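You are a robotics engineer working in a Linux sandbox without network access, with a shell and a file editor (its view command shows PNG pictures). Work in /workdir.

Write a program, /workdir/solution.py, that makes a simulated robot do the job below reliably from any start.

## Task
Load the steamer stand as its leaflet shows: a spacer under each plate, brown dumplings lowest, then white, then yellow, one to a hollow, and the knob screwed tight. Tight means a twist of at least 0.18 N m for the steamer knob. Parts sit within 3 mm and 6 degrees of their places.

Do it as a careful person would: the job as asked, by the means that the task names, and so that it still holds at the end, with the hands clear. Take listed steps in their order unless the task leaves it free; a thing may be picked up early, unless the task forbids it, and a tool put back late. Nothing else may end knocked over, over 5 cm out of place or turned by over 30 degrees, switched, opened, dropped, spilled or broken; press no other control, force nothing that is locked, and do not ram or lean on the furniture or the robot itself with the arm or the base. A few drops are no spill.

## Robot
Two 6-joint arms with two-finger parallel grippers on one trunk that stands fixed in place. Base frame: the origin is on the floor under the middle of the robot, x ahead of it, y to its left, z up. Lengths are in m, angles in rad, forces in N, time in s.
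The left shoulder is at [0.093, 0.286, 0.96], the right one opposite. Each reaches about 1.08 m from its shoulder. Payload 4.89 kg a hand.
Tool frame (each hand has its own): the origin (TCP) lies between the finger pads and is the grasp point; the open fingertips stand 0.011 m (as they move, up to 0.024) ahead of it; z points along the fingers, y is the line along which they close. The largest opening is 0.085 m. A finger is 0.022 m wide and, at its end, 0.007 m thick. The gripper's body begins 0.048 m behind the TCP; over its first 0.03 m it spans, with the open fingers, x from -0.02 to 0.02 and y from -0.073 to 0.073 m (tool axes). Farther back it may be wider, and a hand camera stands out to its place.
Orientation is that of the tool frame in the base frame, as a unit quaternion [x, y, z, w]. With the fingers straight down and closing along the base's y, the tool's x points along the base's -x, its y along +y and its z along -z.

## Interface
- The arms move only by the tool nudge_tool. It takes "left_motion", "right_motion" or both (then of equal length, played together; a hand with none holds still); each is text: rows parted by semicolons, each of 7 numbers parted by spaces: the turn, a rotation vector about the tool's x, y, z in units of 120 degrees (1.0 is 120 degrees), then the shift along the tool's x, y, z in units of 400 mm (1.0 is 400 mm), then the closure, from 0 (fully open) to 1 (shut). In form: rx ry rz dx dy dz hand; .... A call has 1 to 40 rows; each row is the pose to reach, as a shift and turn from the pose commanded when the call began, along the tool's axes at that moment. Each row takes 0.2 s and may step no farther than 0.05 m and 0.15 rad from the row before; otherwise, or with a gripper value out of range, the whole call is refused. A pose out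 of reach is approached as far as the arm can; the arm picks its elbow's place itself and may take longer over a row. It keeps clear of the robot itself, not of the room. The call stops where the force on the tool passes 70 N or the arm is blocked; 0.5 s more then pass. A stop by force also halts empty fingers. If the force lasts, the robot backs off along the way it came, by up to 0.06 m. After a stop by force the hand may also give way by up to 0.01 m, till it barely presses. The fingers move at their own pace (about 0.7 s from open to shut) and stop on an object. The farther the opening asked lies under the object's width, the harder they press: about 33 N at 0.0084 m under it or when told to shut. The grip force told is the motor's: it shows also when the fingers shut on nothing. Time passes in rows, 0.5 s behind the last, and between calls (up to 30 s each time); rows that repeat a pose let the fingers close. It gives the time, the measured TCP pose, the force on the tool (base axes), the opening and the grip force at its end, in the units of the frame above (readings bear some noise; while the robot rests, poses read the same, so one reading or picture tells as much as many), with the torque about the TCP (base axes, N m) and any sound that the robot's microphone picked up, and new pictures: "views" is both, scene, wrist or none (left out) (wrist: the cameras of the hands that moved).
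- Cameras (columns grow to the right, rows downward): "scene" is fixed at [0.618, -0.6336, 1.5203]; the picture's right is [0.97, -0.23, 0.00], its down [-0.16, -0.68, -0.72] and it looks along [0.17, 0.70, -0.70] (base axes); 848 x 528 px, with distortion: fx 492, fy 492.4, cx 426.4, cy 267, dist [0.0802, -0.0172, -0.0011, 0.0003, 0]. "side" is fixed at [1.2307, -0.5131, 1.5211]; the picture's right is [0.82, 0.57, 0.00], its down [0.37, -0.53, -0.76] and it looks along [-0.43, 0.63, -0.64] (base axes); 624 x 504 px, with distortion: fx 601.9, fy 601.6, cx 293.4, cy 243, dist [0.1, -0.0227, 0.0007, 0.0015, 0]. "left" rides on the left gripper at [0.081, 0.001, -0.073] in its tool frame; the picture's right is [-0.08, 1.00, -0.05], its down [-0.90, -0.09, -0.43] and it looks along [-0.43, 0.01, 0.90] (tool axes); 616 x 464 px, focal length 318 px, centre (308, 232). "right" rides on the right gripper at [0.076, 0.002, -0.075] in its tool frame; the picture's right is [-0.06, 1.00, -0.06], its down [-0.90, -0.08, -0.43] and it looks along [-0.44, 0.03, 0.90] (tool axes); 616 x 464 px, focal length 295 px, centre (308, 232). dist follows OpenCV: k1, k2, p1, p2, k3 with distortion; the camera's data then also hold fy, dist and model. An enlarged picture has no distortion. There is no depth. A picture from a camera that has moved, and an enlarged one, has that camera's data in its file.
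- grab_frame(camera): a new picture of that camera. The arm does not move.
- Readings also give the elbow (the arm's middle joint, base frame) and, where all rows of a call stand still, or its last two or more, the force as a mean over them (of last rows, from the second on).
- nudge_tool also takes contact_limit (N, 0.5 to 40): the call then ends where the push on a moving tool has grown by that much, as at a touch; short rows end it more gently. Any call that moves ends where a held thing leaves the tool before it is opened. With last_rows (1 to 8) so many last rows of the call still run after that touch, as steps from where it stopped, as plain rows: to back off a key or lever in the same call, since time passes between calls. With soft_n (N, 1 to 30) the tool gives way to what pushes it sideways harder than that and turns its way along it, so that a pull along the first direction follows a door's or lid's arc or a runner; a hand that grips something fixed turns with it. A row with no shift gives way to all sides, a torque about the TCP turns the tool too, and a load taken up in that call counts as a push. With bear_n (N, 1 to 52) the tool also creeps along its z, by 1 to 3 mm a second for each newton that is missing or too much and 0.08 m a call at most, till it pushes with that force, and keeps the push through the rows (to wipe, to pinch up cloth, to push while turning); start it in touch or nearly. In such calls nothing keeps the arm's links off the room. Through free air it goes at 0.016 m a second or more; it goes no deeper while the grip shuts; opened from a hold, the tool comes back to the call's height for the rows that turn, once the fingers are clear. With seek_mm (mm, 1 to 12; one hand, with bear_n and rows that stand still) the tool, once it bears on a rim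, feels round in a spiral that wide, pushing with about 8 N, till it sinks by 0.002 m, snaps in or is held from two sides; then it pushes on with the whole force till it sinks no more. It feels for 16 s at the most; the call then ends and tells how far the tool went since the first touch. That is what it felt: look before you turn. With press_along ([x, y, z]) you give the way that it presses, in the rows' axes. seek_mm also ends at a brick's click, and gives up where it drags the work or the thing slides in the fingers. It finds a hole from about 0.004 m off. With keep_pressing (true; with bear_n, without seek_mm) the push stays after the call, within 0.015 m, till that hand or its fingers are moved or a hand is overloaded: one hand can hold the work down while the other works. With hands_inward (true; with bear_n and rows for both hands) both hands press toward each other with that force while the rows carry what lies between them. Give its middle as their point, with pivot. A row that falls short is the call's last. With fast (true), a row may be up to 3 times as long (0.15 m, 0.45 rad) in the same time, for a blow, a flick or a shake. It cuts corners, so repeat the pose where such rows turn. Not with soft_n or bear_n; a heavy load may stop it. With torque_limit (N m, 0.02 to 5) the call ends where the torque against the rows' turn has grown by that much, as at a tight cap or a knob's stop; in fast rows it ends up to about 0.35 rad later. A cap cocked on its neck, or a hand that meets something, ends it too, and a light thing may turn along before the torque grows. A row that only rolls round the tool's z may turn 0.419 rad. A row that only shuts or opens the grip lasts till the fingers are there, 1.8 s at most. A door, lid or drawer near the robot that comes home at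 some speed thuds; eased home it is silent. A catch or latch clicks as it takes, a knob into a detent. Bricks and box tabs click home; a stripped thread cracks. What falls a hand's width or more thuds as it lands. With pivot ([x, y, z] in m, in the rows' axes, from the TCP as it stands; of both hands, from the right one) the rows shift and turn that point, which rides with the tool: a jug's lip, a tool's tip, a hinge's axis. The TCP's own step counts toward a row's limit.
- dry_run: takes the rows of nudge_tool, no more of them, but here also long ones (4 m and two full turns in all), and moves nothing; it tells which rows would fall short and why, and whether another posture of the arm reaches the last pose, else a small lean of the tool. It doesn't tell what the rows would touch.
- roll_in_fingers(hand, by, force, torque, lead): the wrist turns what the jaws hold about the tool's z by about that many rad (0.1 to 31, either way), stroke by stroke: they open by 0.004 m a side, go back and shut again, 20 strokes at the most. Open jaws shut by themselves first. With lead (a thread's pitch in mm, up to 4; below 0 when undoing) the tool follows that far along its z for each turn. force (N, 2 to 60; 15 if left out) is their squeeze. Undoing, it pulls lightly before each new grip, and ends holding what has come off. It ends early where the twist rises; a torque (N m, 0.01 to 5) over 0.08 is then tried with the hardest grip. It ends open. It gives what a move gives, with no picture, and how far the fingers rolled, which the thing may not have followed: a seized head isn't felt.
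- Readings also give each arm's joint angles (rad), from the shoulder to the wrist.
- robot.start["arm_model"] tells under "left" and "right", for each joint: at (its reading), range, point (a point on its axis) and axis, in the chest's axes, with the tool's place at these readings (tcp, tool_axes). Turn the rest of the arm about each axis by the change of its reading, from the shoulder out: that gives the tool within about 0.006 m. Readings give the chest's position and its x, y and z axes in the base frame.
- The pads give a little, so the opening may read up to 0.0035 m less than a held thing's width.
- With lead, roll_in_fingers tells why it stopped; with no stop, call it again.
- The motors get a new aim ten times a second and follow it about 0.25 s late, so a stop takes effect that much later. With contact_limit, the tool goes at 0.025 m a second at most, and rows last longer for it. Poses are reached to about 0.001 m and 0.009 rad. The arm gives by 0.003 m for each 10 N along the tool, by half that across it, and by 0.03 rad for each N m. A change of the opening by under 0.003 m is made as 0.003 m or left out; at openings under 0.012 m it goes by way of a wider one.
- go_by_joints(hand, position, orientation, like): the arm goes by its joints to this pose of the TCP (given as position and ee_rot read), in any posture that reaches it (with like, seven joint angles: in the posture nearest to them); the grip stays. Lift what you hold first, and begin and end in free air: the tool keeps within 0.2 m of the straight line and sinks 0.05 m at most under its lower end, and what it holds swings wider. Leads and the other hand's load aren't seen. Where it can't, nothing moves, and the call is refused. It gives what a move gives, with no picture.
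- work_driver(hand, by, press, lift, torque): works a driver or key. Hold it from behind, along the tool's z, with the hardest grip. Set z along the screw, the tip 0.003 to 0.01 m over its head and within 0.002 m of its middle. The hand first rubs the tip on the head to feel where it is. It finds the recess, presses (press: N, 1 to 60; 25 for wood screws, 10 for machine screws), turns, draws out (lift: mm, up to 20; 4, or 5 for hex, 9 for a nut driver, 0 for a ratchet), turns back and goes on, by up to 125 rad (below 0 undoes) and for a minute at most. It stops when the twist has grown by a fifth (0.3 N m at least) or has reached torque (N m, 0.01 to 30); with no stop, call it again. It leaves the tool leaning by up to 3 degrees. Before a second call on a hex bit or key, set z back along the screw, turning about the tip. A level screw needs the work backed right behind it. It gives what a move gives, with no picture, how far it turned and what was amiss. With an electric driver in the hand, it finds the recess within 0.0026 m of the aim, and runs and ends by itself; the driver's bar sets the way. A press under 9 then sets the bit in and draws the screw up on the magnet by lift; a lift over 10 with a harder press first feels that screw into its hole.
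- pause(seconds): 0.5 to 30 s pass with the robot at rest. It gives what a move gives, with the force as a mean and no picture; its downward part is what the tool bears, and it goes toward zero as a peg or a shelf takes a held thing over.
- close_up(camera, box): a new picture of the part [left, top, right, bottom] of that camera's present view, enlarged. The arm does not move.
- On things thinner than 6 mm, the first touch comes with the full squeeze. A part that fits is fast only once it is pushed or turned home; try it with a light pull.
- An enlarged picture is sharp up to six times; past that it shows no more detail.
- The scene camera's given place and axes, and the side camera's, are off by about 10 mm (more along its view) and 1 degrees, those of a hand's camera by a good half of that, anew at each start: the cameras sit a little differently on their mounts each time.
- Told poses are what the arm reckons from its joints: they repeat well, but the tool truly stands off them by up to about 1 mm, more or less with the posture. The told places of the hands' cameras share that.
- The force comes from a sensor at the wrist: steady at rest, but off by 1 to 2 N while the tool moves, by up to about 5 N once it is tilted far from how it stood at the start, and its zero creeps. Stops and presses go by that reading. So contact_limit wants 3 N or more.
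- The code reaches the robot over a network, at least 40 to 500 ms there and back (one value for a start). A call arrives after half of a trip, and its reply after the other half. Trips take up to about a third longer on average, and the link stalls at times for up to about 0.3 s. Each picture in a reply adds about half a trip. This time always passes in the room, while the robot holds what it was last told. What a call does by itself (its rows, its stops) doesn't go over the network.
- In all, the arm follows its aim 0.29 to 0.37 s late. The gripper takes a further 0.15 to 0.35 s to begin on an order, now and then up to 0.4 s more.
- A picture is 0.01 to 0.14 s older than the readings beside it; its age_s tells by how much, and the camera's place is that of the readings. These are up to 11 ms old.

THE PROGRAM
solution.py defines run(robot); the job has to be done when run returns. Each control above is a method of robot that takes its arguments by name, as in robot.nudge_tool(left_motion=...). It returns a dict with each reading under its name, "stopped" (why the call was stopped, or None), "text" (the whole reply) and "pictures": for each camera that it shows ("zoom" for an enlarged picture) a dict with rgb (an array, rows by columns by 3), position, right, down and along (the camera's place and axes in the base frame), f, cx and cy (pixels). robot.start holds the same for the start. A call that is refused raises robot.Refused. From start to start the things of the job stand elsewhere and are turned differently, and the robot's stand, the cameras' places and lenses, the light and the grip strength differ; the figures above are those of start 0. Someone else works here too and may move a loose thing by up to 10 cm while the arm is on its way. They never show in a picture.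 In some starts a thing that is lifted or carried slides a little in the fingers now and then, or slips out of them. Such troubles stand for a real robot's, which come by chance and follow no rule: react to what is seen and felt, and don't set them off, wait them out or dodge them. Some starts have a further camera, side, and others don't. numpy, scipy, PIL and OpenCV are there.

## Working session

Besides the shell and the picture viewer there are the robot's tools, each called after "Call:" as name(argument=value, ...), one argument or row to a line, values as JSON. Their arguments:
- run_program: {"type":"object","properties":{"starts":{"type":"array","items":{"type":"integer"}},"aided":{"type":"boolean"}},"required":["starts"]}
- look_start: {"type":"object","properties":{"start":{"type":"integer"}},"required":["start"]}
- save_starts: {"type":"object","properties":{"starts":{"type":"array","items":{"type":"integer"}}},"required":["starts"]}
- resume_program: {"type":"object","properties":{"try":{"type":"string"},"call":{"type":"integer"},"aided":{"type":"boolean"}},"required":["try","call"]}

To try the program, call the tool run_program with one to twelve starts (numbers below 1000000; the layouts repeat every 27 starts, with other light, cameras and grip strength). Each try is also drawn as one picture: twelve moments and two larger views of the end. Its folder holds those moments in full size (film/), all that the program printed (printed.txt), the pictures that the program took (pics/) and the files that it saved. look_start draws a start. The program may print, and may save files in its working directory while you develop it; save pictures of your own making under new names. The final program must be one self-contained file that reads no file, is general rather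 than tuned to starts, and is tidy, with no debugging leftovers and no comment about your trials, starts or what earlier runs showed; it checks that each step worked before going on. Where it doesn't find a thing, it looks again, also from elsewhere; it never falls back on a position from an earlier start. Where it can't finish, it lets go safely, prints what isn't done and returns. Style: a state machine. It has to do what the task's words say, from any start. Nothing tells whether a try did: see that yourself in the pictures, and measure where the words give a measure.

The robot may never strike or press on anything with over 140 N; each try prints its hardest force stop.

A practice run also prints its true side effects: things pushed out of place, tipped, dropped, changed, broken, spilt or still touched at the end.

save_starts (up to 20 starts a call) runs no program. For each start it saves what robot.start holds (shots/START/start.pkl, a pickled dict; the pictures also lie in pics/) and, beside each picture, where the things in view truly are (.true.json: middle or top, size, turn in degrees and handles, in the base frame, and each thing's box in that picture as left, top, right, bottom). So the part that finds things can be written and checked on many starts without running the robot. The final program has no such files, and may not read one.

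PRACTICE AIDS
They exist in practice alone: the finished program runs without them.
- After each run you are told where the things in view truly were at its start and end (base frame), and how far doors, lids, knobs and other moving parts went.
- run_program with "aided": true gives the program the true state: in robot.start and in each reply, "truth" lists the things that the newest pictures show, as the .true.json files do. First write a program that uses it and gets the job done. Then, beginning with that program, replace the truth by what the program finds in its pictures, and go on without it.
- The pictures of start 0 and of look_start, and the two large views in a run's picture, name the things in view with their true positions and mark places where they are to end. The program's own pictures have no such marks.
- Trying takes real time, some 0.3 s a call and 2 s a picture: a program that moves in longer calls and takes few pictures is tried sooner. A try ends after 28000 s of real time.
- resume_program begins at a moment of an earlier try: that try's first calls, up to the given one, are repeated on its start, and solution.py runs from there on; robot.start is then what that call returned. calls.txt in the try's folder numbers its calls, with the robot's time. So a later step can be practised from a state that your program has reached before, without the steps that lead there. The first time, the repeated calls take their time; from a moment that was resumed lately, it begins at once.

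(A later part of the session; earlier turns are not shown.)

```bash
cd /workdir/dev; cat src/00*.py src/10_arm.py src/15_shapes.py
```

```text
"""Loads the steamer stand: spacer, plate and four dumplings, three times over, then the knob.

Lengths are in metres and angles in radians unless a name says otherwise.
"""
import contextlib
import dataclasses
import enum
import functools
import itertools

import cv2
import numpy as np
from scipy import ndimage
from scipy.spatial.distance import cdist
from scipy.spatial.transform import Rotation

MM = 0.001
DEG = np.pi / 180
UP = np.array([0.0, 0.0, 1.0])


class Setback(Exception):
    """A step did not work out, but may be tried again."""


# ---------------------------------------------------------------- geometry

def norm(v):
    return np.sqrt(np.einsum("...i,...i", v, v))


def unit(v):
    return v / np.maximum(norm(v), 1e-12)[..., None]


def cross(a, b):
    return a[..., [1, 2, 0]] * b[..., [2, 0, 1]] - a[..., [2, 0, 1]] * b[..., [1, 2, 0]]


def level(v):
    return v * (1, 1, 0)


def wrap(angle, period=2 * np.pi):
    return (angle + period / 2) % period - period / 2


def heading(angle):
    return np.stack([np.cos(angle), np.sin(angle), np.zeros_like(angle)], -1)


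def bearing(v):
    return np.arctan2(v[..., 1], v[..., 0])


def turn(vector):
    return Rotation.from_rotvec(vector).as_matrix()


def angle_between(a, b):
    return np.arccos(np.clip(a @ b, -1, 1))


def swing(a, b):
    """The shortest rotation that takes direction a to direction b."""
    axis = cross(a, b)
    if norm(axis) < 1e-9:
        axis = cross(a, np.eye(3)[np.argmin(np.abs(a))])
    return turn(unit(axis) * angle_between(a, b))


def attitude(yaw, lean=0.0, roll=0.0):
    """Tool axes: the fingers point down and, by lean, toward yaw; the camera is behind them."""
    (cy, cl, cr), (sy, sl, sr) = np.cos([yaw, lean, roll]), np.sin([yaw, lean, roll])
    return (np.array([[cy, -sy, 0], [sy, cy, 0], [0, 0, 1]])
            @ np.array([[cl, 0, -sl], [0, 1, 0], [sl, 0, cl]])
            @ np.array([[-1, 0, 0], [0, cr, sr], [0, sr, -cr]]))


def attitude_angles(axes):
    return np.array([bearing(-axes[:, 0]), np.arcsin(np.clip(-axes[2, 0], -1, 1)),
                     np.arctan2(axes[2, 1], -axes[2, 2])])


def apply_homography(matrix, points):
    mapped = points @ matrix[:, :2].T + matrix[:, 2]
    return mapped[..., :2] / mapped[..., 2:]


class Pose:
    """A place and three axes."""

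    def __init__(self, at, axes=np.eye(3)):
        self.at, self.axes = np.array(at, float), np.array(axes, float)

    def __matmul__(self, other):
        return Pose(self.at + self.axes @ other.at, self.axes @ other.axes)

    def inverse(self):
        return Pose(-self.axes.T @ self.at, self.axes.T)

    def map(self, points):
        return points @ self.axes.T + self.at

    def shifted(self, by):
        return Pose(self.at + by, self.axes)

    def at_height(self, z):
        return self.shifted(UP * (z - self.at[2]))

    def turned(self, rotation, about):
        return Pose(about + rotation @ (self.at - about), rotation @ self.axes)

    def righted(self):
        return self.turned(swing(self.axis, UP), self.at)

    @property
    def axis(self):
        return self.axes[:, 2]

    @property
    def tilt(self):
        return angle_between(self.axis, UP)


# ---------------------------------------------------------------- arms and cameras

FULL_GAP, JAW_STEP = 0.0852, 3 * MM
UPPER_ARM, FOREARM, WRIST_SIDE, WRIST_LINK, TOOL_LENGTH = 0.425, 0.392, 0.1339, 0.1, 0.242
PICTURE_SIZE = np.array([616, 464])


def fingertip(gap):
    """How far the fingertips stand ahead of the TCP at this opening."""
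    return np.sqrt(0.0572 ** 2 - (gap / 2 - 0.0064) ** 2) - 0.0333


def finger_boxes(gap):
    """The fingers' pads, backs and links in the tool frame, each by two opposite corners."""
    tip, inner = fingertip(gap), gap / 2
    boxes = np.array([[(-0.011, inner, tip - 0.0375), (0.011, inner + 0.007, tip)],
                      [(-0.011, inner, tip - 0.0375), (0.011, inner + 0.012, tip - 0.008)],
                      [(-0.02, inner, -0.09), (0.02, 0.06 + 0.15 * gap, tip - 0.06)],
                      [(-0.02, inner, tip - 0.06), (0.02, inner + 0.032, tip - 0.0375)]])
    return np.concatenate([boxes, boxes * (1, -1, 1)])


@functools.lru_cache
def hand_balls(gap):
    """The gripper and its camera as balls in the tool frame: rows of centre and radius."""
    boxes = [(box, 6 * MM, 0) if k % 4 < 2 else (box, 10 * MM, MM) for k, box in enumerate(finger_boxes(gap))]
    boxes += [(((-0.055, -0.018, -0.122), (-0.032, 0.018, -0.083)), 7 * MM, MM),
              (((0.066, -0.021, -0.112), (0.105, 0.021, -0.07)), 10 * MM, 5 * MM),
              (((0.03, -0.021, -0.125), (0.09, 0.021, -0.11)), 10 * MM, 3 * MM)]
    balls = [(0, 0, z, 0.0385 if z > -0.15 else 0.044) for z in np.arange(-0.24, -0.075, 0.01)]
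    for (low, high), spacing, radius in boxes:
        balls += itertools.product(*(np.linspace(a, b, int(abs(b - a) / spacing) + 2) for a, b in zip(low, high)),
                                   [radius])
    return np.array(balls)


def log_colours(rgb):
    return np.log(rgb.astype(np.float32) + 12)


class Picture:
    """A hand camera's picture. Pixel centres lie at whole numbers."""

    def __init__(self, arm, data, cast=0.0):
        self.arm, self.rgb, self.cast = arm, np.ascontiguousarray(data["rgb"]), cast
        self.focal, self.centre = data["f"], np.array([data["cx"], data["cy"]]) - 0.5
        left, _, right = np.linalg.svd(np.stack([data["right"], data["down"], data["along"]], 1))
        self.told = Pose(data["position"], left @ right)
        self.told_tool = arm.told_pose()
        self.joints = arm.joint_lines(self.told_tool)
        self.hands = [(hand, hand.told_pose(), hand.gap()) for hand in arm.body.arms]
        self.correct()

    def correct(self):
        """Places the camera by the arm's present calibration."""
        self.pose = self.arm.deviation(self.joints) @ self.told @ self.arm.mount_error

    def project(self, points):
        seen = (points - self.pose.at) @ self.pose.axes
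        return self.focal * seen[..., :2] / np.maximum(seen[..., 2:], 1e-3) + self.centre

    def rays(self, pixels):
        flat = (np.asarray(pixels, float) - self.centre) / self.focal
        return flat @ self.pose.axes[:, :2].T + self.pose.axis

    def on_level(self, pixels, z):
        rays = self.rays(pixels)
        return self.pose.at + rays * (z - self.pose.at[2]) / np.minimum(rays[..., 2:], -1e-3)

    def pixels_per_metre(self, point):
        return self.focal / max((point - self.pose.at) @ self.pose.axis, 1e-3)

    def shows(self, points, margin=0):
        pixels = self.project(points)
        return np.all((pixels > margin) & (pixels < np.array(self.rgb.shape[1::-1]) - 1 - margin), -1)

    def homography(self, z, pose=None):
        """From (x, y) on the level z to pixels."""
        pose = pose or self.pose
        lens = np.array([[self.focal, 0, self.centre[0]], [0, self.focal, self.centre[1]], [0, 0, 1]])
        return lens @ pose.axes.T @ np.column_stack([np.eye(3)[:, :2], UP * z - pose.at])


class Arm:
    """One arm with its gripper and camera. Poses given to it and by it are calibrated ones."""

    def __init__(self, body, name):
        self.body, self.name = body, name
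        self.side = 1 if name == "left" else -1
        start = body.robot.start
        self.base = np.array(start["chest position"]) + start["arm_model"][name]["point"][0]
        self.joint_errors, self.mount_error = np.zeros(5), Pose(np.zeros(3))
        self.commanded, self.opening = self.told_pose(), self.gap()
        self.table_colour = self.close_up_cast = np.zeros(3)
        self.lens = Picture(self, start["pictures"][name])
        self.mount = self.lens.told_tool.inverse() @ self.lens.told

    def reading(self, name):
        return self.body.readings[f"{self.name}_{name}"]

    def gap(self):
        return self.reading("finger_gap")

    def squeeze(self):
        return self.reading("finger_force")

    def told_pose(self):
        return Pose(self.reading("position"), Rotation.from_quat(self.reading("ee_rot")).as_matrix())

    def calibrated(self, told):
        return self.deviation(self.joint_lines(told)) @ told

    def pose(self):
        return self.calibrated(self.told_pose())

    def aim(self):
        """The commanded pose; the arm rests within a millimetre of it."""
        return self.calibrated(self.commanded)

    def reckon(self, commanded):
        """Keeps track of the commanded pose, which the readings show only to within the arm's play."""
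        miss = commanded.inverse() @ self.told_pose()
        twist = Rotation.from_matrix(miss.axes).as_rotvec()
        share = 0.2 if norm(miss.at) < 2.5 * MM and norm(twist) < 2 * DEG else 1
        self.commanded = commanded @ Pose(share * miss.at, turn(share * twist))

    def azimuth(self, pose):
        offset = pose.at - TOOL_LENGTH * pose.axis - self.base
        return bearing(offset) + self.side * np.arcsin(min(WRIST_SIDE / norm(offset[:2]), 1))

    def joint_lines(self, pose):
        """A point on each of the first five joints' axes, and those axes."""
        outward = heading(self.azimuth(pose))
        across = np.array([-outward[1], outward[0], 0])
        link = unit(cross(pose.axis, across))
        flange = pose.at - TOOL_LENGTH * pose.axis
        wrist = flange - WRIST_LINK * link + self.side * WRIST_SIDE * across
        span = norm(wrist - self.base)
        rise = np.arctan2(wrist[2] - self.base[2], (wrist - self.base) @ outward) + np.arccos(
            min((span ** 2 + UPPER_ARM ** 2 - FOREARM ** 2) / (2 * span * UPPER_ARM), 1))
        elbow = self.base + UPPER_ARM * (np.cos(rise) * outward + np.sin(rise) * UP)
        return (np.array([self.base, self.base, elbow, wrist, flange]),
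                np.array([UP, across, across, across, link]))

    def deviation(self, joint_lines):
        """What the joints' zero errors do to the hand in this posture."""
        points, axes = joint_lines
        return Pose(self.joint_errors @ cross(points, axes), turn(self.joint_errors @ axes))

    def reaches(self, pose, reserve=0.006):
        points, axes = self.joint_lines(pose)
        return (0.25 < norm(points[3] - self.base) < UPPER_ARM + FOREARM - reserve
                and angle_between(-pose.axes[:, 0], axes[4]) < 165 * DEG
                and abs(pose.axis @ axes[1]) < 0.9)

    def within_reach(self, pose):
        """The pose, drawn toward the shoulder as far as the arm needs."""
        for _ in range(40):
            if norm(self.joint_lines(pose)[0][3] - self.base) < UPPER_ARM + FOREARM - 0.003:
                break
            pose = pose.shifted(0.004 * unit(level(self.base - pose.at)))
        return pose

    def balls(self, pose, gap):
        """The hand, the wrist and the forearm at this pose: rows of centre and radius."""
        hand = hand_balls(round(gap, 3))
        (_, _, elbow, wrist, flange), axes = self.joint_lines(pose)
        corners = elbow, wrist, flange - WRIST_LINK * axes[4], flange
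        links = np.concatenate([np.linspace(a, b, 8) for a, b in zip(corners, corners[1:])])
        return np.r_[np.c_[pose.map(hand[:, :3]), hand[:, 3]], np.c_[links, np.full(len(links), 0.075)]]

    def coordinates(self, pose):
        """Place and attitude angles, with the yaw counted within the wrist's range."""
        angles, azimuth = attitude_angles(pose.axes), self.azimuth(pose)
        angles[0] = azimuth + wrap(angles[0] - azimuth)
        return np.r_[pose.at, angles]

    def path(self, waypoints, step, start=None):
        poses, here = [], self.coordinates(start or self.aim())
        for waypoint in waypoints:
            change = self.coordinates(waypoint) - here
            count = int(np.ceil(max(norm(change[:3]) / step, norm(change[3:]) / 0.13, 1)))
            for i in range(1, count + 1):
                values = here + change * i / count
                poses.append(self.within_reach(Pose(values[:3], attitude(*values[3:]))))
            here = here + change
        return poses

    def commands(self, waypoints, step):
        """The path in the arm's own reckoning."""
        poses = [self.deviation(self.joint_lines(pose)).inverse() @ pose for pose in self.path(waypoints, step)]
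        return poses or [self.commanded]

    def rows(self, poses):
        origin, closure = self.commanded.inverse(), np.clip(1 - self.opening / FULL_GAP, 0, 1)
        steps = [origin @ pose for pose in poses]
        return "; ".join(" ".join(f"{value:.6f}" for value in (
            *Rotation.from_matrix(step.axes).as_rotvec() / (120 * DEG), *step.at / 0.4, closure))
            for step in steps)

    def move(self, *waypoints, opening=None, **options):
        """Goes through the waypoints; returns why it stopped short, or None."""
        if opening is not None:
            self.opening = opening
        return self.body.move({self: waypoints}, **options)

    def set_opening(self, opening):
        self.move(opening=opening)

    def pinch(self, width):
        """Closes gently to that width: the jaws come to a rest, and then make the least step that they can."""
        self.set_opening(width + JAW_STEP)
        rested = self.gap()
        for share in (0.53, 0.6, 0.67, 0.77, 0.87, 1):
            self.set_opening(width + (1 - share) * JAW_STEP)
            if self.gap() < rested - 0.4 * JAW_STEP:
                break

    def seek_down(self):
        """Bears down lightly and feels for a way on."""
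        self.move(settle=2, bear_n=8, seek_mm=3, press_along=(-self.commanded.axes[2]).tolist())
        self.reckon(self.told_pose())

    def roll(self, **options):
        """Turns what the jaws hold, and lets go; returns why it ended early, or an empty text."""
        stopped = self.body.call("roll_in_fingers", hand=self.name, **options)
        self.reckon(self.told_pose())
        self.opening = self.gap()
        return stopped or ""

    def picture(self):
        return Picture(self, self.body.robot.grab_frame(camera=self.name)["pictures"][self.name])

    def close_up(self, point, radius):
        """An enlarged picture of the ball of that radius about the point."""
        seen = (self.pose() @ self.mount).inverse().map(point)
        depth = max(seen[2], 0.02)
        half = max(self.lens.focal * radius * norm(seen) / depth ** 2, PICTURE_SIZE[1] / 12)
        half = half * PICTURE_SIZE / PICTURE_SIZE[1]
        if half[1] > 0.45 * PICTURE_SIZE[1]:
            return self.picture()
        middle = np.clip(self.lens.focal * seen[:2] / depth + self.lens.centre, half, PICTURE_SIZE - half)
        return self.enlarged([int(round(value)) for value in (*middle - half, *middle + half)])

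    def enlarged(self, box):
        reply = self.body.robot.close_up(camera=self.name, box=box)
        return Picture(self, reply["pictures"]["zoom"], self.close_up_cast)

    def learn_close_up_cast(self):
        """Sees how the colours of enlarged pictures differ from those of plain ones."""
        left, top, right, bottom = box = [int(value) for value in (*PICTURE_SIZE // 8, *PICTURE_SIZE * 7 // 8)]
        plain = self.picture().rgb[top:bottom, left:right]
        enlarged = cv2.resize(self.enlarged(box).rgb, plain.shape[1::-1], interpolation=cv2.INTER_AREA)
        self.close_up_cast = np.mean(log_colours(enlarged) - log_colours(plain), (0, 1))


class Body:
    """The link to the robot, with its newest readings."""

    def __init__(self, robot):
        self.robot, self.readings, self.arms = robot, robot.start, ()
        self.left, self.right = self.arms = Arm(self, "left"), Arm(self, "right")

    def other(self, arm):
        return self.right if arm is self.left else self.left

    def call(self, control, **arguments):
        self.readings = getattr(self.robot, control)(**arguments)
        return self.readings["stopped"]

    def move(self, waypoints, step=0.04, settle=0, **options):
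        """Moves one arm or both; returns why they stopped short, or None."""
        paths = {arm: arm.commands(points, step) for arm, points in waypoints.items()}
        length = max(map(len, paths.values())) + settle
        for first in range(0, length, 40):
            parts = {arm: (path + path[-1:] * length)[first:min(first + 40, length)] for arm, path in paths.items()}
            stopped = self.call("nudge_tool", **options,
                                **{f"{arm.name}_motion": arm.rows(part) for arm, part in parts.items()})
            for arm, part in parts.items():
                arm.reckon(arm.told_pose() if stopped else part[-1])
            if stopped:
                return stopped
        return None


# ---------------------------------------------------------------- the things of the job

STEEL = (0.5, 0.16, -0.02)


class Shape:
    """A solid of revolution about z, given in mm at its nominal size.

    pieces: convex profiles of (radius, height); rings: creases (x, y, z, radius, slopes of the normals of
    the faces that show them, in degrees); detail: how closely real things follow the profiles;
    grips: how high over its foot the fingertips may end, best first; width: across it there;
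    tone: its brightness, red over green and green over blue, as logarithms against the table's;
    clear: the share of its outline that close-ups show at least, if it is there.
    """
    CELL = 0.25 * MM

    def __init__(self, name, pieces, grips, width, clear, rings=(), detail=0.12, tone=STEEL, soft=False):
        self.name, self.clear, self.tone, self.soft, self.detail = name, clear, tone, soft, detail * MM
        self.grips, self.width = np.array(grips) * MM, width * MM
        profiles = [np.array(piece) * MM for piece in pieces]
        self.radius, self.height = np.concatenate(profiles).max(0)
        self.waist = np.mean([z for r, z in np.concatenate(profiles) if r > 0.95 * self.radius])
        circle = heading(np.linspace(0, 2 * np.pi, 72, endpoint=False))
        self.pieces = [np.concatenate([r * circle + z * UP for r, z in profile]) for profile in profiles]
        self.rings = [((r * circle + (x, y, z)) * MM, np.array(slopes) * DEG) for x, y, z, r, *slopes in rings]
        section = np.zeros((1200, 600), np.uint8)
        for profile in profiles:
            corners = np.concatenate([profile, profile[::-1] * (-1, 1)]) / self.CELL + (0, 200)
            cv2.fillPoly(section, [np.round(corners).astype(np.int32)], 1)
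        self.section = self.CELL * (ndimage.distance_transform_edt(1 - section)
                                    - ndimage.distance_transform_edt(section) + section)

    def likeness(self, logs):
        """How well colours, as logarithms against the table's, match this shape's: from 0 to 1."""
        tone = np.stack([logs.mean(-1), logs[..., 0] - logs[..., 1], logs[..., 1] - logs[..., 2]], -1)
        spread = np.r_[0.4, 0.07 + 0.16 * np.abs(np.subtract(self.tone[1:], (0.16, -0.04)))]
        return np.exp(-0.5 * norm((tone - self.tone) / spread) ** 2)


QUARTERS = heading(np.arange(4) * 90 * DEG)
HOLLOWS = (43.7 * QUARTERS + 3 * UP) * MM
COLLAR_HEIGHT = 12.4 * MM


def tube_end(radius, z, side):
    """The creases of a chamfered tube's upper (side 1) or lower (side -1) end."""
    return [(0, 0, z - side * depth, r, *(side * np.array(slopes))) for depth, r, *slopes in
            ((0.7, radius, 0, 45), (0, radius - 0.7, 45, 90), (0, 5.1, 90), (0.7, 4.4, 90, 135))]


STAND = Shape("stand", [[(67.5, 0), (67.5, 5.5), (15.5, 12.4)], [(4, 12.4), (4, 189.3), (2.6, 190.7)]],
              grips=[150], width=8, clear=0.38,
              rings=[(0, 0, 5.5, 67.5, 0, 82), (0, 0, 12.4, 15.5, 90), (0, 0, 190.7, 2.6, 45, 90)])
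SPACER = Shape("spacer", [[(9.3, 0), (10, 0.7), (10, 23.3), (9.3, 24)]],
               grips=[9], width=20, clear=0.47, rings=tube_end(10, 24, 1) + tube_end(10, 0, -1))
PLATE = Shape("plate", [[(77.2, 10.8), (78, 12), (77.2, 13)], [(11, 12.4), (11, 29.3), (10.3, 30)]],
              grips=[14.2], width=22, clear=0.38,
              rings=tube_end(11, 30, 1) + [(43.7 * x, 43.7 * y, 12.4, 25.1, 90) for x, y, _ in QUARTERS]
              + [(r * x, r * y, 12.4, 2.3, 90) for r in (50.5, 62.7) for x, y, _ in QUARTERS @ turn(45 * DEG * UP)])
KNOB = Shape("knob", [[(9.5, 0), (9.5, 16)], [(9.5, 16), (14.5, 20.5), (15.6, 24), (15.6, 34), (13.3, 37)]],
             grips=[19, 23], width=31, clear=0.5, rings=[(0, 0, 37, 13.3, 40, 90), (0, 0, 0, 4.4, -90)],
             detail=0.35, tone=(-0.5, 0.15, -0.04))
BROWN = Shape("brown dumpling", [[(12, 0), (16.6, 3.3), (17.9, 8), (17.9, 13.5), (16.6, 18), (12.5, 21), (3, 22)]],
              grips=[6.5, 10.8], width=36, clear=0.66, detail=0.35, tone=(0, 0.48, 0.27), soft=True)
WHITE = Shape("white dumpling", [[(17 * np.cos(a), 14.5 + 17 * np.sin(a)) for a in np.linspace(-58.5, 85, 14) * DEG]],
              grips=[8.5, 11], width=34, clear=0.6, rings=[(0, 0, 0, 8.9, -55, -90)],
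              detail=0.3, tone=(0.75, 0.17, -0.03), soft=True)
YELLOW = Shape("yellow dumpling", [[(14, 0), (16.2, 2), (17.6, 8.5), (17, 14), (14, 20.5), (1.2, 35.5)]],
               grips=[6.5, 10.8], width=35.2, clear=0.55, detail=0.45, tone=(0.33, 0.32, 0.6), soft=True)
DUMPLINGS = BROWN, WHITE, YELLOW


class Thing:
    """A shape at a pose; the pose's origin is the middle of its foot."""

    def __init__(self, shape, pose, scale):
        self.shape, self.pose, self.scale = shape, pose, scale

    @property
    def height(self):
        return self.shape.height * self.scale

    @property
    def radius(self):
        return self.shape.radius * self.scale

    @property
    def width(self):
        return self.shape.width * self.scale

    @property
    def extent(self):
        return np.hypot(self.radius, self.height / 2)

    @property
    def middle(self):
        return self.pose.map(UP * self.height / 2)

    @property
    def waist(self):
        """The middle of its widest part."""
        return self.pose.map(UP * self.shape.waist * self.scale)

    @property
    def lowest(self):
        return min(self.pose.at[2], self.pose.map(np.concatenate(self.shape.pieces) * self.scale)[:, 2].min())

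    @property
    def lies(self):
        return self.pose.tilt > 25 * DEG

    @property
    def top(self):
        return self.pose.map(UP * self.height)

    def at_pose(self, pose):
        return Thing(self.shape, pose, self.scale)

    def hull(self):
        """Points round it, down to the level of its foot."""
        points = np.concatenate(self.shape.pieces)[::4] * self.scale
        return self.pose.map(points if self.lies else np.r_[points, level(points)])

    def pointed(self, direction):
        """Its pose, turned about its waist till its axis has that direction."""
        return self.pose.turned(swing(self.pose.axis, direction), self.waist)

    def spins(self, period, step):
        """Its pose, turned about its own axis by each step of the period."""
        return [self.pose @ Pose(np.zeros(3), turn(spin * UP)) for spin in np.arange(0, period - step / 2, step)]

    def distance(self, points):
        """From its surface to each point; negative inside."""
        local = (points - self.pose.at) @ self.pose.axes / (self.scale * Shape.CELL)
        cells = np.stack([local[..., 2] + 200.5, np.hypot(local[..., 0], local[..., 1]) + 0.5], -1)
        inside = np.clip(cells, 0, np.array(self.shape.section.shape) - 1)
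        rows, columns = np.moveaxis(inside.astype(int), -1, 0)
        return self.scale * (self.shape.section[rows, columns] + 0.7 * Shape.CELL * norm(cells - inside))

    def hides(self, points, eye):
        rays, hidden = unit(eye - points), np.zeros(len(points), bool)
        nearest = np.sum((self.middle - points) * rays, 1)
        chord = np.sqrt(np.maximum(self.extent ** 2 - norm(self.middle - points) ** 2 + nearest ** 2, 0))
        levels = (np.array([[0], [self.height]]) - (points - self.pose.at) @ self.pose.axis) / (
            rays @ self.pose.axis + 1e-9)
        enter = np.maximum(np.maximum(nearest - chord, levels.min(0)), MM)
        leave = np.minimum(nearest + chord, levels.max(0))
        through = leave > enter
        if through.any():
            samples = points[through] + np.linspace(enter[through], leave[through], 32)[..., None] * rays[through]
            hidden[through] = self.distance(samples).min(0) < -0.4 * MM
        return hidden

    def outline(self, picture):
        """Points on the edges that face the camera, and the edges' normals in the picture."""
        points, normals = [], []
        for corners, slopes in [(piece, ()) for piece in self.shape.pieces] + self.shape.rings:
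            corners = self.pose.map(corners * self.scale)
            pixels = picture.project(corners)
            hull = cv2.convexHull(pixels.astype(np.float32), returnPoints=False)[:, 0]
            hull = np.append(hull, hull[0])
            sides = np.diff(corners[hull], axis=0)
            run = np.append(0, np.cumsum(norm(sides)))
            count = int(160 * np.sqrt(run[-1])) + 1
            part, side = np.modf(np.interp((np.arange(count) + 0.5) * run[-1] / count, run, np.arange(len(run))))
            side, facing = side.astype(int), np.ones(count, bool)
            edge = corners[hull[side]] + part[:, None] * sides[side]
            for slope in slopes:
                face = np.cos(slope) * unit(edge - corners.mean(0)) + np.sin(slope) * self.pose.axis
                facing &= np.sum(face * unit(picture.pose.at - edge), 1) > 0.02
            points.append(edge[facing])
            normals.append(unit(np.diff(pixels[hull], axis=0)[side[facing], ::-1] * (1, -1)))
        return np.concatenate(points), np.concatenate(normals)cat: 'src/00*.py': No such file or directory
```

```bash
cd /workdir/dev; cat src/20_cal.py src/30_fit.py
```

```text
# ---------------------------------------------------------------- calibration on the table's grain

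class Grid:
    """A raster over the ground within the arms' reach: columns along x, rows along y."""
    LOW, HIGH = np.array([0.42, -0.95]), np.array([1.3, 0.95])

    def __init__(self, cell):
        self.cell = cell
        self.size = tuple(int(n) for n in np.round((self.HIGH - self.LOW) / cell))
        self.to_ground = np.array([[cell, 0, self.LOW[0]], [0, cell, self.LOW[1]], [0, 0, 1]])

    def places(self):
        return np.stack(np.meshgrid(*map(np.arange, self.size)), -1) * self.cell + self.LOW

    def index(self, points):
        cells = np.round((points[..., :2] - self.LOW) / self.cell).astype(int)
        cells = np.clip(cells, 0, np.array(self.size) - 1)
        return cells[..., 1], cells[..., 0]

    def from_above(self, picture, layer, z):
        """A layer of a picture as it would lie on the level z; zero where it is not seen."""
        matrix = picture.homography(z) @ self.to_ground
        flat = cv2.warpPerspective(layer.astype(np.float32), matrix, self.size,
                                   flags=cv2.INTER_LINEAR | cv2.WARP_INVERSE_MAP)
        columns, rows = np.arange(self.size[0]), np.arange(self.size[1])[:, None]
        flat[matrix[2, 0] * columns + matrix[2, 1] * rows + matrix[2, 2] < 0.02] = 0
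        return flat


def pixel_grid(picture):
    return np.stack(np.meshgrid(*map(np.arange, picture.rgb.shape[1::-1])), -1)


def tones(picture, blur=1.0):
    """Per pixel, as logarithms: brightness, and green and blue over red."""
    logs = np.log(cv2.GaussianBlur(picture.rgb.astype(np.float32), (0, 0), blur) + 6)
    return logs.mean(2), logs[..., 1:] - logs[..., :1]


def table_mask(picture, z):
    """The pixels that have the hue which is most common before the robot."""
    hue = tones(picture, 1.5)[1]
    ground = picture.on_level(pixel_grid(picture), z)
    ahead = (ground[..., 0] > 0.6) & (ground[..., 0] < 1.05) & (np.abs(ground[..., 1]) < 0.6)
    counts, edges, _ = np.histogram2d(*hue[ahead].T, 100, [[-1, 1], [-1, 1]])
    peak = np.unravel_index(cv2.GaussianBlur(counts, (0, 0), 1.5).argmax(), counts.shape)
    return norm(hue - (edges[list(peak)] + 0.01)) < 0.1


def table_grain(picture, grid, z):
    """The table's fine mottle from above, and where it is seen."""
    near = norm(picture.on_level(pixel_grid(picture), z) - picture.pose.at) < 0.7
    mask = cv2.erode((table_mask(picture, z) & near).astype(np.uint8), np.ones((7, 7)), borderValue=0)
    seen = (grid.from_above(picture, mask, z) > 0.99).astype(np.float32)
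    flat = grid.from_above(picture, np.log(picture.rgb.mean(2) + 6), z) * seen
    fine, coarse = (cv2.GaussianBlur(flat, (0, 0), s) / (cv2.GaussianBlur(seen, (0, 0), s) + 1e-6)
                    for s in (1.2, 5))
    return np.clip(fine - coarse, -0.04, 0.04) * seen, seen


def table_height_by_parallax(first, second, guess):
    """The table's height from two pictures taken a level shift apart."""
    grid = Grid(1.5 * MM)
    spectra = [np.fft.rfft2(table_grain(picture, grid, guess)[0]) for picture in (first, second)]
    match = np.fft.irfft2(spectra[1] * spectra[0].conj(), grid.size[::-1])
    match = ndimage.maximum_filter(match, 5, mode="wrap")
    eye, shift = first.pose.at[2], (second.pose.at - first.pose.at)[:2]
    heights = guess + np.arange(-0.15, 0.15, MM)
    cells = np.round(np.outer((guess - heights) / (eye - heights), shift) / grid.cell).astype(int)
    scores = match[cells[:, 1], cells[:, 0]]
    return np.median(heights[scores == scores.max()])


def match_grain(pictures, z, search):
    """Pixels that show the same spot of the table: (picture, picture, pixels, pixels) for each pair."""
    grid, half = Grid(MM), 24
    grains = [table_grain(picture, grid, z) for picture in pictures]
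    whole = [cv2.blur(seen, (2 * half, 2 * half))[::40, ::40] > 0.9 for _, seen in grains]
    pairs = []
    for i, j in itertools.combinations(range(len(pictures)), 2):
        spots, wide, found = np.argwhere(whole[i] & whole[j]) * 40, half + search, []
        spots = spots[np.all((spots >= wide) & (spots < np.array(grid.size[::-1]) - wide), 1)]
        for v, u in spots[::len(spots) // 40 + 1]:
            score = cv2.matchTemplate(grains[j][0][v - wide:v + wide + 1, u - wide:u + wide + 1],
                                      grains[i][0][v - half:v + half + 1, u - half:u + half + 1],
                                      cv2.TM_CCOEFF_NORMED)
            _, best, _, (a, b) = cv2.minMaxLoc(score)
            if best > 0.4 and 0 < min(a, b) and max(a, b) < 2 * search:
                found.append((u, v, u + a - search + peak_offset(*score[b, a - 1:a + 2]),
                              v + b - search + peak_offset(*score[b - 1:b + 2, a])))
        if len(found) > 3:
            found = np.array(found)
            pairs.append((i, j, *(apply_homography(pictures[k].homography(z) @ grid.to_ground, cells)
                                  for k, cells in ((i, found[:, :2]), (j, found[:, 2:])))))
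    return pairs


def peak_offset(before, peak, after):
    return 0.5 * (before - after) / np.minimum(before - 2 * peak + after, -1e-9)


def calibrate(arms, pictures, z):
    """Fits the cameras' mounts and the joints' zeros; returns the table's height and the misfit."""
    arm_spread = np.r_[6 * MM, 6 * MM, 10 * MM, [0.012] * 3, [0.002] * 5]
    picture_spread = np.r_[[0.15 * MM] * 3, [0.0004] * 3]

    def adopt(values):
        for arm, errors in zip(arms, values[1:23].reshape(2, 11) * arm_spread):
            arm.mount_error, arm.joint_errors = Pose(errors[:3], turn(errors[3:6])), errors[6:]
        for picture in pictures:
            picture.correct()
        return z + values[0] * 0.03

    def spots(values):
        """Where the matched pixels fall on the table, as seen in the first and the second picture."""
        height = adopt(values)
        back = np.linalg.inv([picture.homography(height, picture.pose @ Pose(jitter[:3], turn(jitter[3:])))
                              for picture, jitter in zip(pictures, values[23:].reshape(-1, 6) * picture_spread)])
        mapped = np.einsum("snij,snj->sni", back[source][..., :2], pixels) + back[source][..., 2]
        return mapped[..., :2] / mapped[..., 2:]

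    def misses(values):
        return np.subtract(*spots(values))

    def slopes(values):
        matrix, steps = np.zeros((source.shape[1], 2, len(values))), 1e-3 * np.eye(len(values))
        present, rows = spots(values), np.arange(source.shape[1])
        for k in range(23):
            matrix[:, :, k] = np.subtract(*(spots(values + steps[k]) - present))
        for k in range(23, 29):
            first, second = spots(values + steps[k::6].sum(0)) - present
            matrix[rows, :, k + 6 * source[0]], matrix[rows, :, k + 6 * source[1]] = first, -second
        return matrix / 1e-3

    values = np.zeros(23 + 6 * len(pictures))
    for search, tolerances in ((30, (30, 10, 3, 1)), (5, (1, 0.5, 0.3, 0.3))):
        pairs = match_grain(pictures, adopt(values), search)
        if len(pairs) < len(pictures):
            raise Setback("the table's grain is not seen in enough pictures")
        source = np.concatenate([np.full((len(a), 2), (i, j)) for i, j, a, _ in pairs]).T
        pixels = np.concatenate([np.stack(pair[2:]) for pair in pairs], 1)
        for tolerance in np.array(tolerances) * MM:
            miss = misses(values)
            weights = 1 / np.hypot(tolerance, norm(miss))[:, None]
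            matrix = (slopes(values) * weights[..., None]).reshape(-1, len(values))
            values -= np.linalg.solve(matrix.T @ matrix + np.eye(len(values)),
                                      matrix.T @ (miss * weights).ravel() + values)
    misfit = np.median(norm(misses(values)))
    for arm in arms:
        mounts = [p.told_tool.inverse() @ p.told for p in pictures if p.arm is arm]
        arm.mount = Pose(np.mean([m.at for m in mounts], 0),
                         Rotation.from_matrix([m.axes for m in mounts]).mean().as_matrix()) @ arm.mount_error
    return adopt(values), misfit



# ---------------------------------------------------------------- fitting shapes to pictures

def visible(points, picture, things):
    """Which points the picture shows, unhidden by the things and by the fingers."""
    seen = picture.shows(points, 4)
    for arm, told, gap in picture.hands:
        to_tool = arm.calibrated(told).inverse()
        eye = to_tool.map(picture.pose.at)
        cuts = (finger_boxes(gap) - eye)[..., None] / (to_tool.map(points) - eye + 1e-12).T
        enter, leave = cuts.min(1).max(1), cuts.max(1).min(1)
        seen &= ~np.any((enter < leave) & (enter < 0.99) & (leave > 0), 0)
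    for thing in things:
        if seen.any():
            seen[seen] = ~thing.hides(points[seen], picture.pose.at)
    return seen


def edge_field(logs):
    """Edges as complex numbers of length up to one, at twice the angle of their normals."""
    smooth = cv2.GaussianBlur(logs, (0, 0), 0.8)
    x, y = (cv2.Sobel(smooth, -1, 1 - k, k, scale=1 / 8) for k in (0, 1))
    xx, yy, xy = (cv2.transform(product, np.ones((1, 3))) for product in (x * x, y * y, x * y))
    return (xx - yy + 2j * xy) * (1 / (xx + yy + 0.05 ** 2))


@functools.lru_cache(24)
def shrunk_edges(picture, shrink):
    small = cv2.resize(picture.rgb, None, fx=shrink, fy=shrink, interpolation=cv2.INTER_AREA)
    return np.pad(edge_field(log_colours(small)), 1)


def freedoms(slide=0.0, rise=0.0, tip=0.0, spin=0.0, grow=0.0, axes=np.eye(3)):
    """How far a fit may move things along and about the axes, as rows of shift, turn and growth."""
    rows = np.diag(np.r_[np.ones(2) * slide, rise, np.ones(2) * tip, spin, grow])
    rows[:, :3], rows[:, 3:6] = rows[:, :3] @ axes.T, rows[:, 3:6] @ axes.T
    return rows[norm(rows) > 0]


class Fit:
    """Moves things, as one body, till their outlines lie on the edges in the pictures.

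    rows: the freedoms; others: things that may hide them; starts: other poses of the first thing to begin from.
    Afterwards, thing is the first of them as fitted, and quality the share of the outlines that was found.
    """

    def __init__(self, things, pictures, rows, others=(), starts=None):
        self.pictures, self.rows, self.others = pictures, rows, list(others)
        self.random, self.quality = np.random.default_rng(0), 0.0
        size = max(thing.extent for thing in things)
        sweeps = norm(rows[:, :3]) + size * (norm(rows[:, 3:6]) + rows[:, 6])
        blur, outcomes = min(sweeps.max() / 4, size / 12, 2.5 * MM), []
        for start in starts or [things[0].pose]:
            self.given = [thing.at_pose(start @ things[0].pose.inverse() @ thing.pose) for thing in things]
            self.values = np.zeros(len(rows))
            outcomes.append((self.search(blur, np.inf), self.given, self.values))
        _, self.given, self.values = max(outcomes, key=lambda outcome: outcome[0])
        finest = max(things[0].shape.detail, 0.7 / max((p.pixels_per_metre(things[0].middle) for p in pictures), default=1))
        while blur > 1.5 * finest:
            blur = max(blur / 2.2, finest)
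            self.search(blur, 4.5 * blur)
        for reach in (3 * finest, 1.5 * finest):
            self.refine(reach)
        self.things = self.moved()
        self.thing = self.things[0]

    def moved(self):
        change, pivot = self.values @ self.rows, self.given[0].middle
        return [Thing(thing.shape, thing.pose.turned(turn(change[3:6]), pivot).shifted(change[:3]),
                      thing.scale * (1 + change[6])) for thing in self.given]

    def outlines(self):
        """For each picture: the outline's pixels, its normals, and how the pixels follow the values."""
        things = self.moved()
        for picture in self.pictures:
            points, normals = map(np.concatenate, zip(*(thing.outline(picture) for thing in things)))
            seen = visible(points, picture, things + self.others)
            if seen.sum() >= 12:
                points, pixels = points[seen], picture.project(points[seen])
                flow = (self.rows[:, None, :3] + cross(self.rows[:, None, 3:6], points - things[0].middle)
                        + self.rows[:, None, 6:] * (points - things[0].pose.at))
                slopes = (picture.project(points + 1e-3 * flow) - pixels) / 1e-3
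                yield picture, picture.pixels_per_metre(points.mean(0)), pixels, normals[seen], slopes

    def search(self, blur, span):
        """A narrowing random search, which moves the outlines by about span at most, for their best
        agreement with the edges at that blur. Returns this agreement."""
        views, count = [], len(self.rows)
        stiffness = np.eye(count)
        for picture, density, pixels, normals, slopes in self.outlines():
            shrink = 0.8 ** np.clip(np.round(np.log(blur * density) / np.log(1.25)), 0, 15)
            some = slice(None, None, len(pixels) // 200 + 1)
            views.append((shrunk_edges(picture, shrink), (pixels[some] + 0.5) * shrink + 1,
                          (normals[some] @ (1, -1j)) ** 2, slopes[:, some] * shrink))
            across = np.sum(slopes * normals, 2) / (density * span)
            stiffness += across @ across.T / (len(pixels) * len(self.pictures))
        amounts, directions = np.linalg.eigh(stiffness)
        basis = (directions / np.sqrt(amounts)).T
        trials = self.random.uniform(-1, 1, (min(50 * 2 ** count, 1200), count))
        trials[0] = 0
        for scatter in np.geomspace(0.25, 0.02, 3 + count):
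            steps = trials @ basis
            scores = -0.5 * norm(self.values + steps) ** 2
            for field, pixels, normals, slopes in views:
                spots = (pixels + np.tensordot(steps, slopes, 1)).astype(int)
                rows, columns = (np.clip(spots[..., 1 - k], 0, field.shape[k] - 1) for k in (0, 1))
                scores += (field[rows, columns] @ normals).real
            best = trials[np.argsort(-scores)[:10]]
            trials = np.repeat(best, 16, 0)
            trials = np.where(self.random.random(trials.shape) < 0.3 / count,
                              self.random.uniform(-1, 1, trials.shape),
                              trials + self.random.normal(0, scatter, trials.shape))
            trials = np.concatenate([best, trials])
        self.values = self.values + best[0] @ basis
        return scores.max() / (20 + sum(len(pixels) for _, pixels, _, _ in views))

    def refine(self, reach):
        """Draws the outlines to the nearest edges, to a fraction of a pixel."""
        parts = []
        for picture, density, pixels, normals, slopes in self.outlines():
            offsets, strengths = nearest_edges(picture, pixels, normals, max(reach * density, 1.5))
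            noise = norm(np.array([0.5, 0.0004 * picture.focal, self.given[0].shape.detail * density]))
            parts.append((np.sum(slopes * normals, 2).T / noise, offsets / noise, strengths))
        if parts:
            slopes, offsets, strengths = map(np.concatenate, zip(*parts))
            step = np.zeros(len(self.values))
            for _ in range(6):
                weighted = slopes.T * 0.3 * strengths / (1 + (offsets - slopes @ step) ** 2 / 2)
                step = np.linalg.solve(weighted @ slopes + np.eye(len(step)), weighted @ offsets - self.values)
            self.values = self.values + step
            self.quality = np.mean(strengths / (1 + (offsets - slopes @ step) ** 4 / 16))


def nearest_edges(picture, pixels, normals, reach):
    """How far along each normal the likeliest edge lies, and how clear it is, from 0 to 1."""
    stride = max(reach / 6, 1)
    steps = np.arange(-np.ceil(reach / stride) - 2, np.ceil(reach / stride) + 3) * stride
    smooth = cv2.GaussianBlur(picture.rgb.astype(np.float32) + 12, (0, 0), min(0.5 + reach / 6, 1.5) * stride)
    spots = (pixels[:, None] + steps[:, None] * normals[:, None]).astype(np.float32)
    slope = np.stack([cv2.remap(cv2.Sobel(smooth, -1, 1 - k, k, scale=stride / 8), spots, None, cv2.INTER_LINEAR)
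                      for k in (0, 1)], -1) @ (1, 1j) * (normals @ (1, -1j))[:, None, None]
    slope /= cv2.remap(smooth, spots, None, cv2.INTER_LINEAR).mean(1, keepdims=True)
    across, along = norm(slope.real), norm(slope.imag)
    before, peak, after = across[:, :-2], across[:, 1:-1], across[:, 2:]
    clear = (peak > np.maximum(before, after)) * peak ** 2 / (peak ** 2 + 4 * along[:, 1:-1] ** 2 + 0.02 ** 2)
    best = np.argmax(clear * peak ** 0.25 * np.exp(-0.5 * (steps[1:-1] / reach) ** 2), 1)
    chosen = np.arange(len(pixels)), best
    return (steps[best + 1] + stride * np.clip(peak_offset(before[chosen], peak[chosen], after[chosen]), -1, 1),
            clear[chosen])


def colour_match(thing, pictures, others):
    """How well the pictures show the thing's colour where it should be: from 0 to 1. Steel may mirror any."""
    if thing.shape.tone is STEEL:
        return 1.0
    matches = []
    for picture in pictures:
        points = thing.middle + 0.75 * (thing.outline(picture)[0] - thing.middle)
        columns, rows = np.round(picture.project(points[visible(points, picture, others)])).astype(int).T
        if len(rows) > 8:
            logs = log_colours(cv2.blur(picture.rgb, (3, 3))[rows, columns]) - picture.cast
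            matches.append(np.median(thing.shape.likeness(logs - picture.arm.table_colour)))
    return np.median(matches) if matches else 0.0
```

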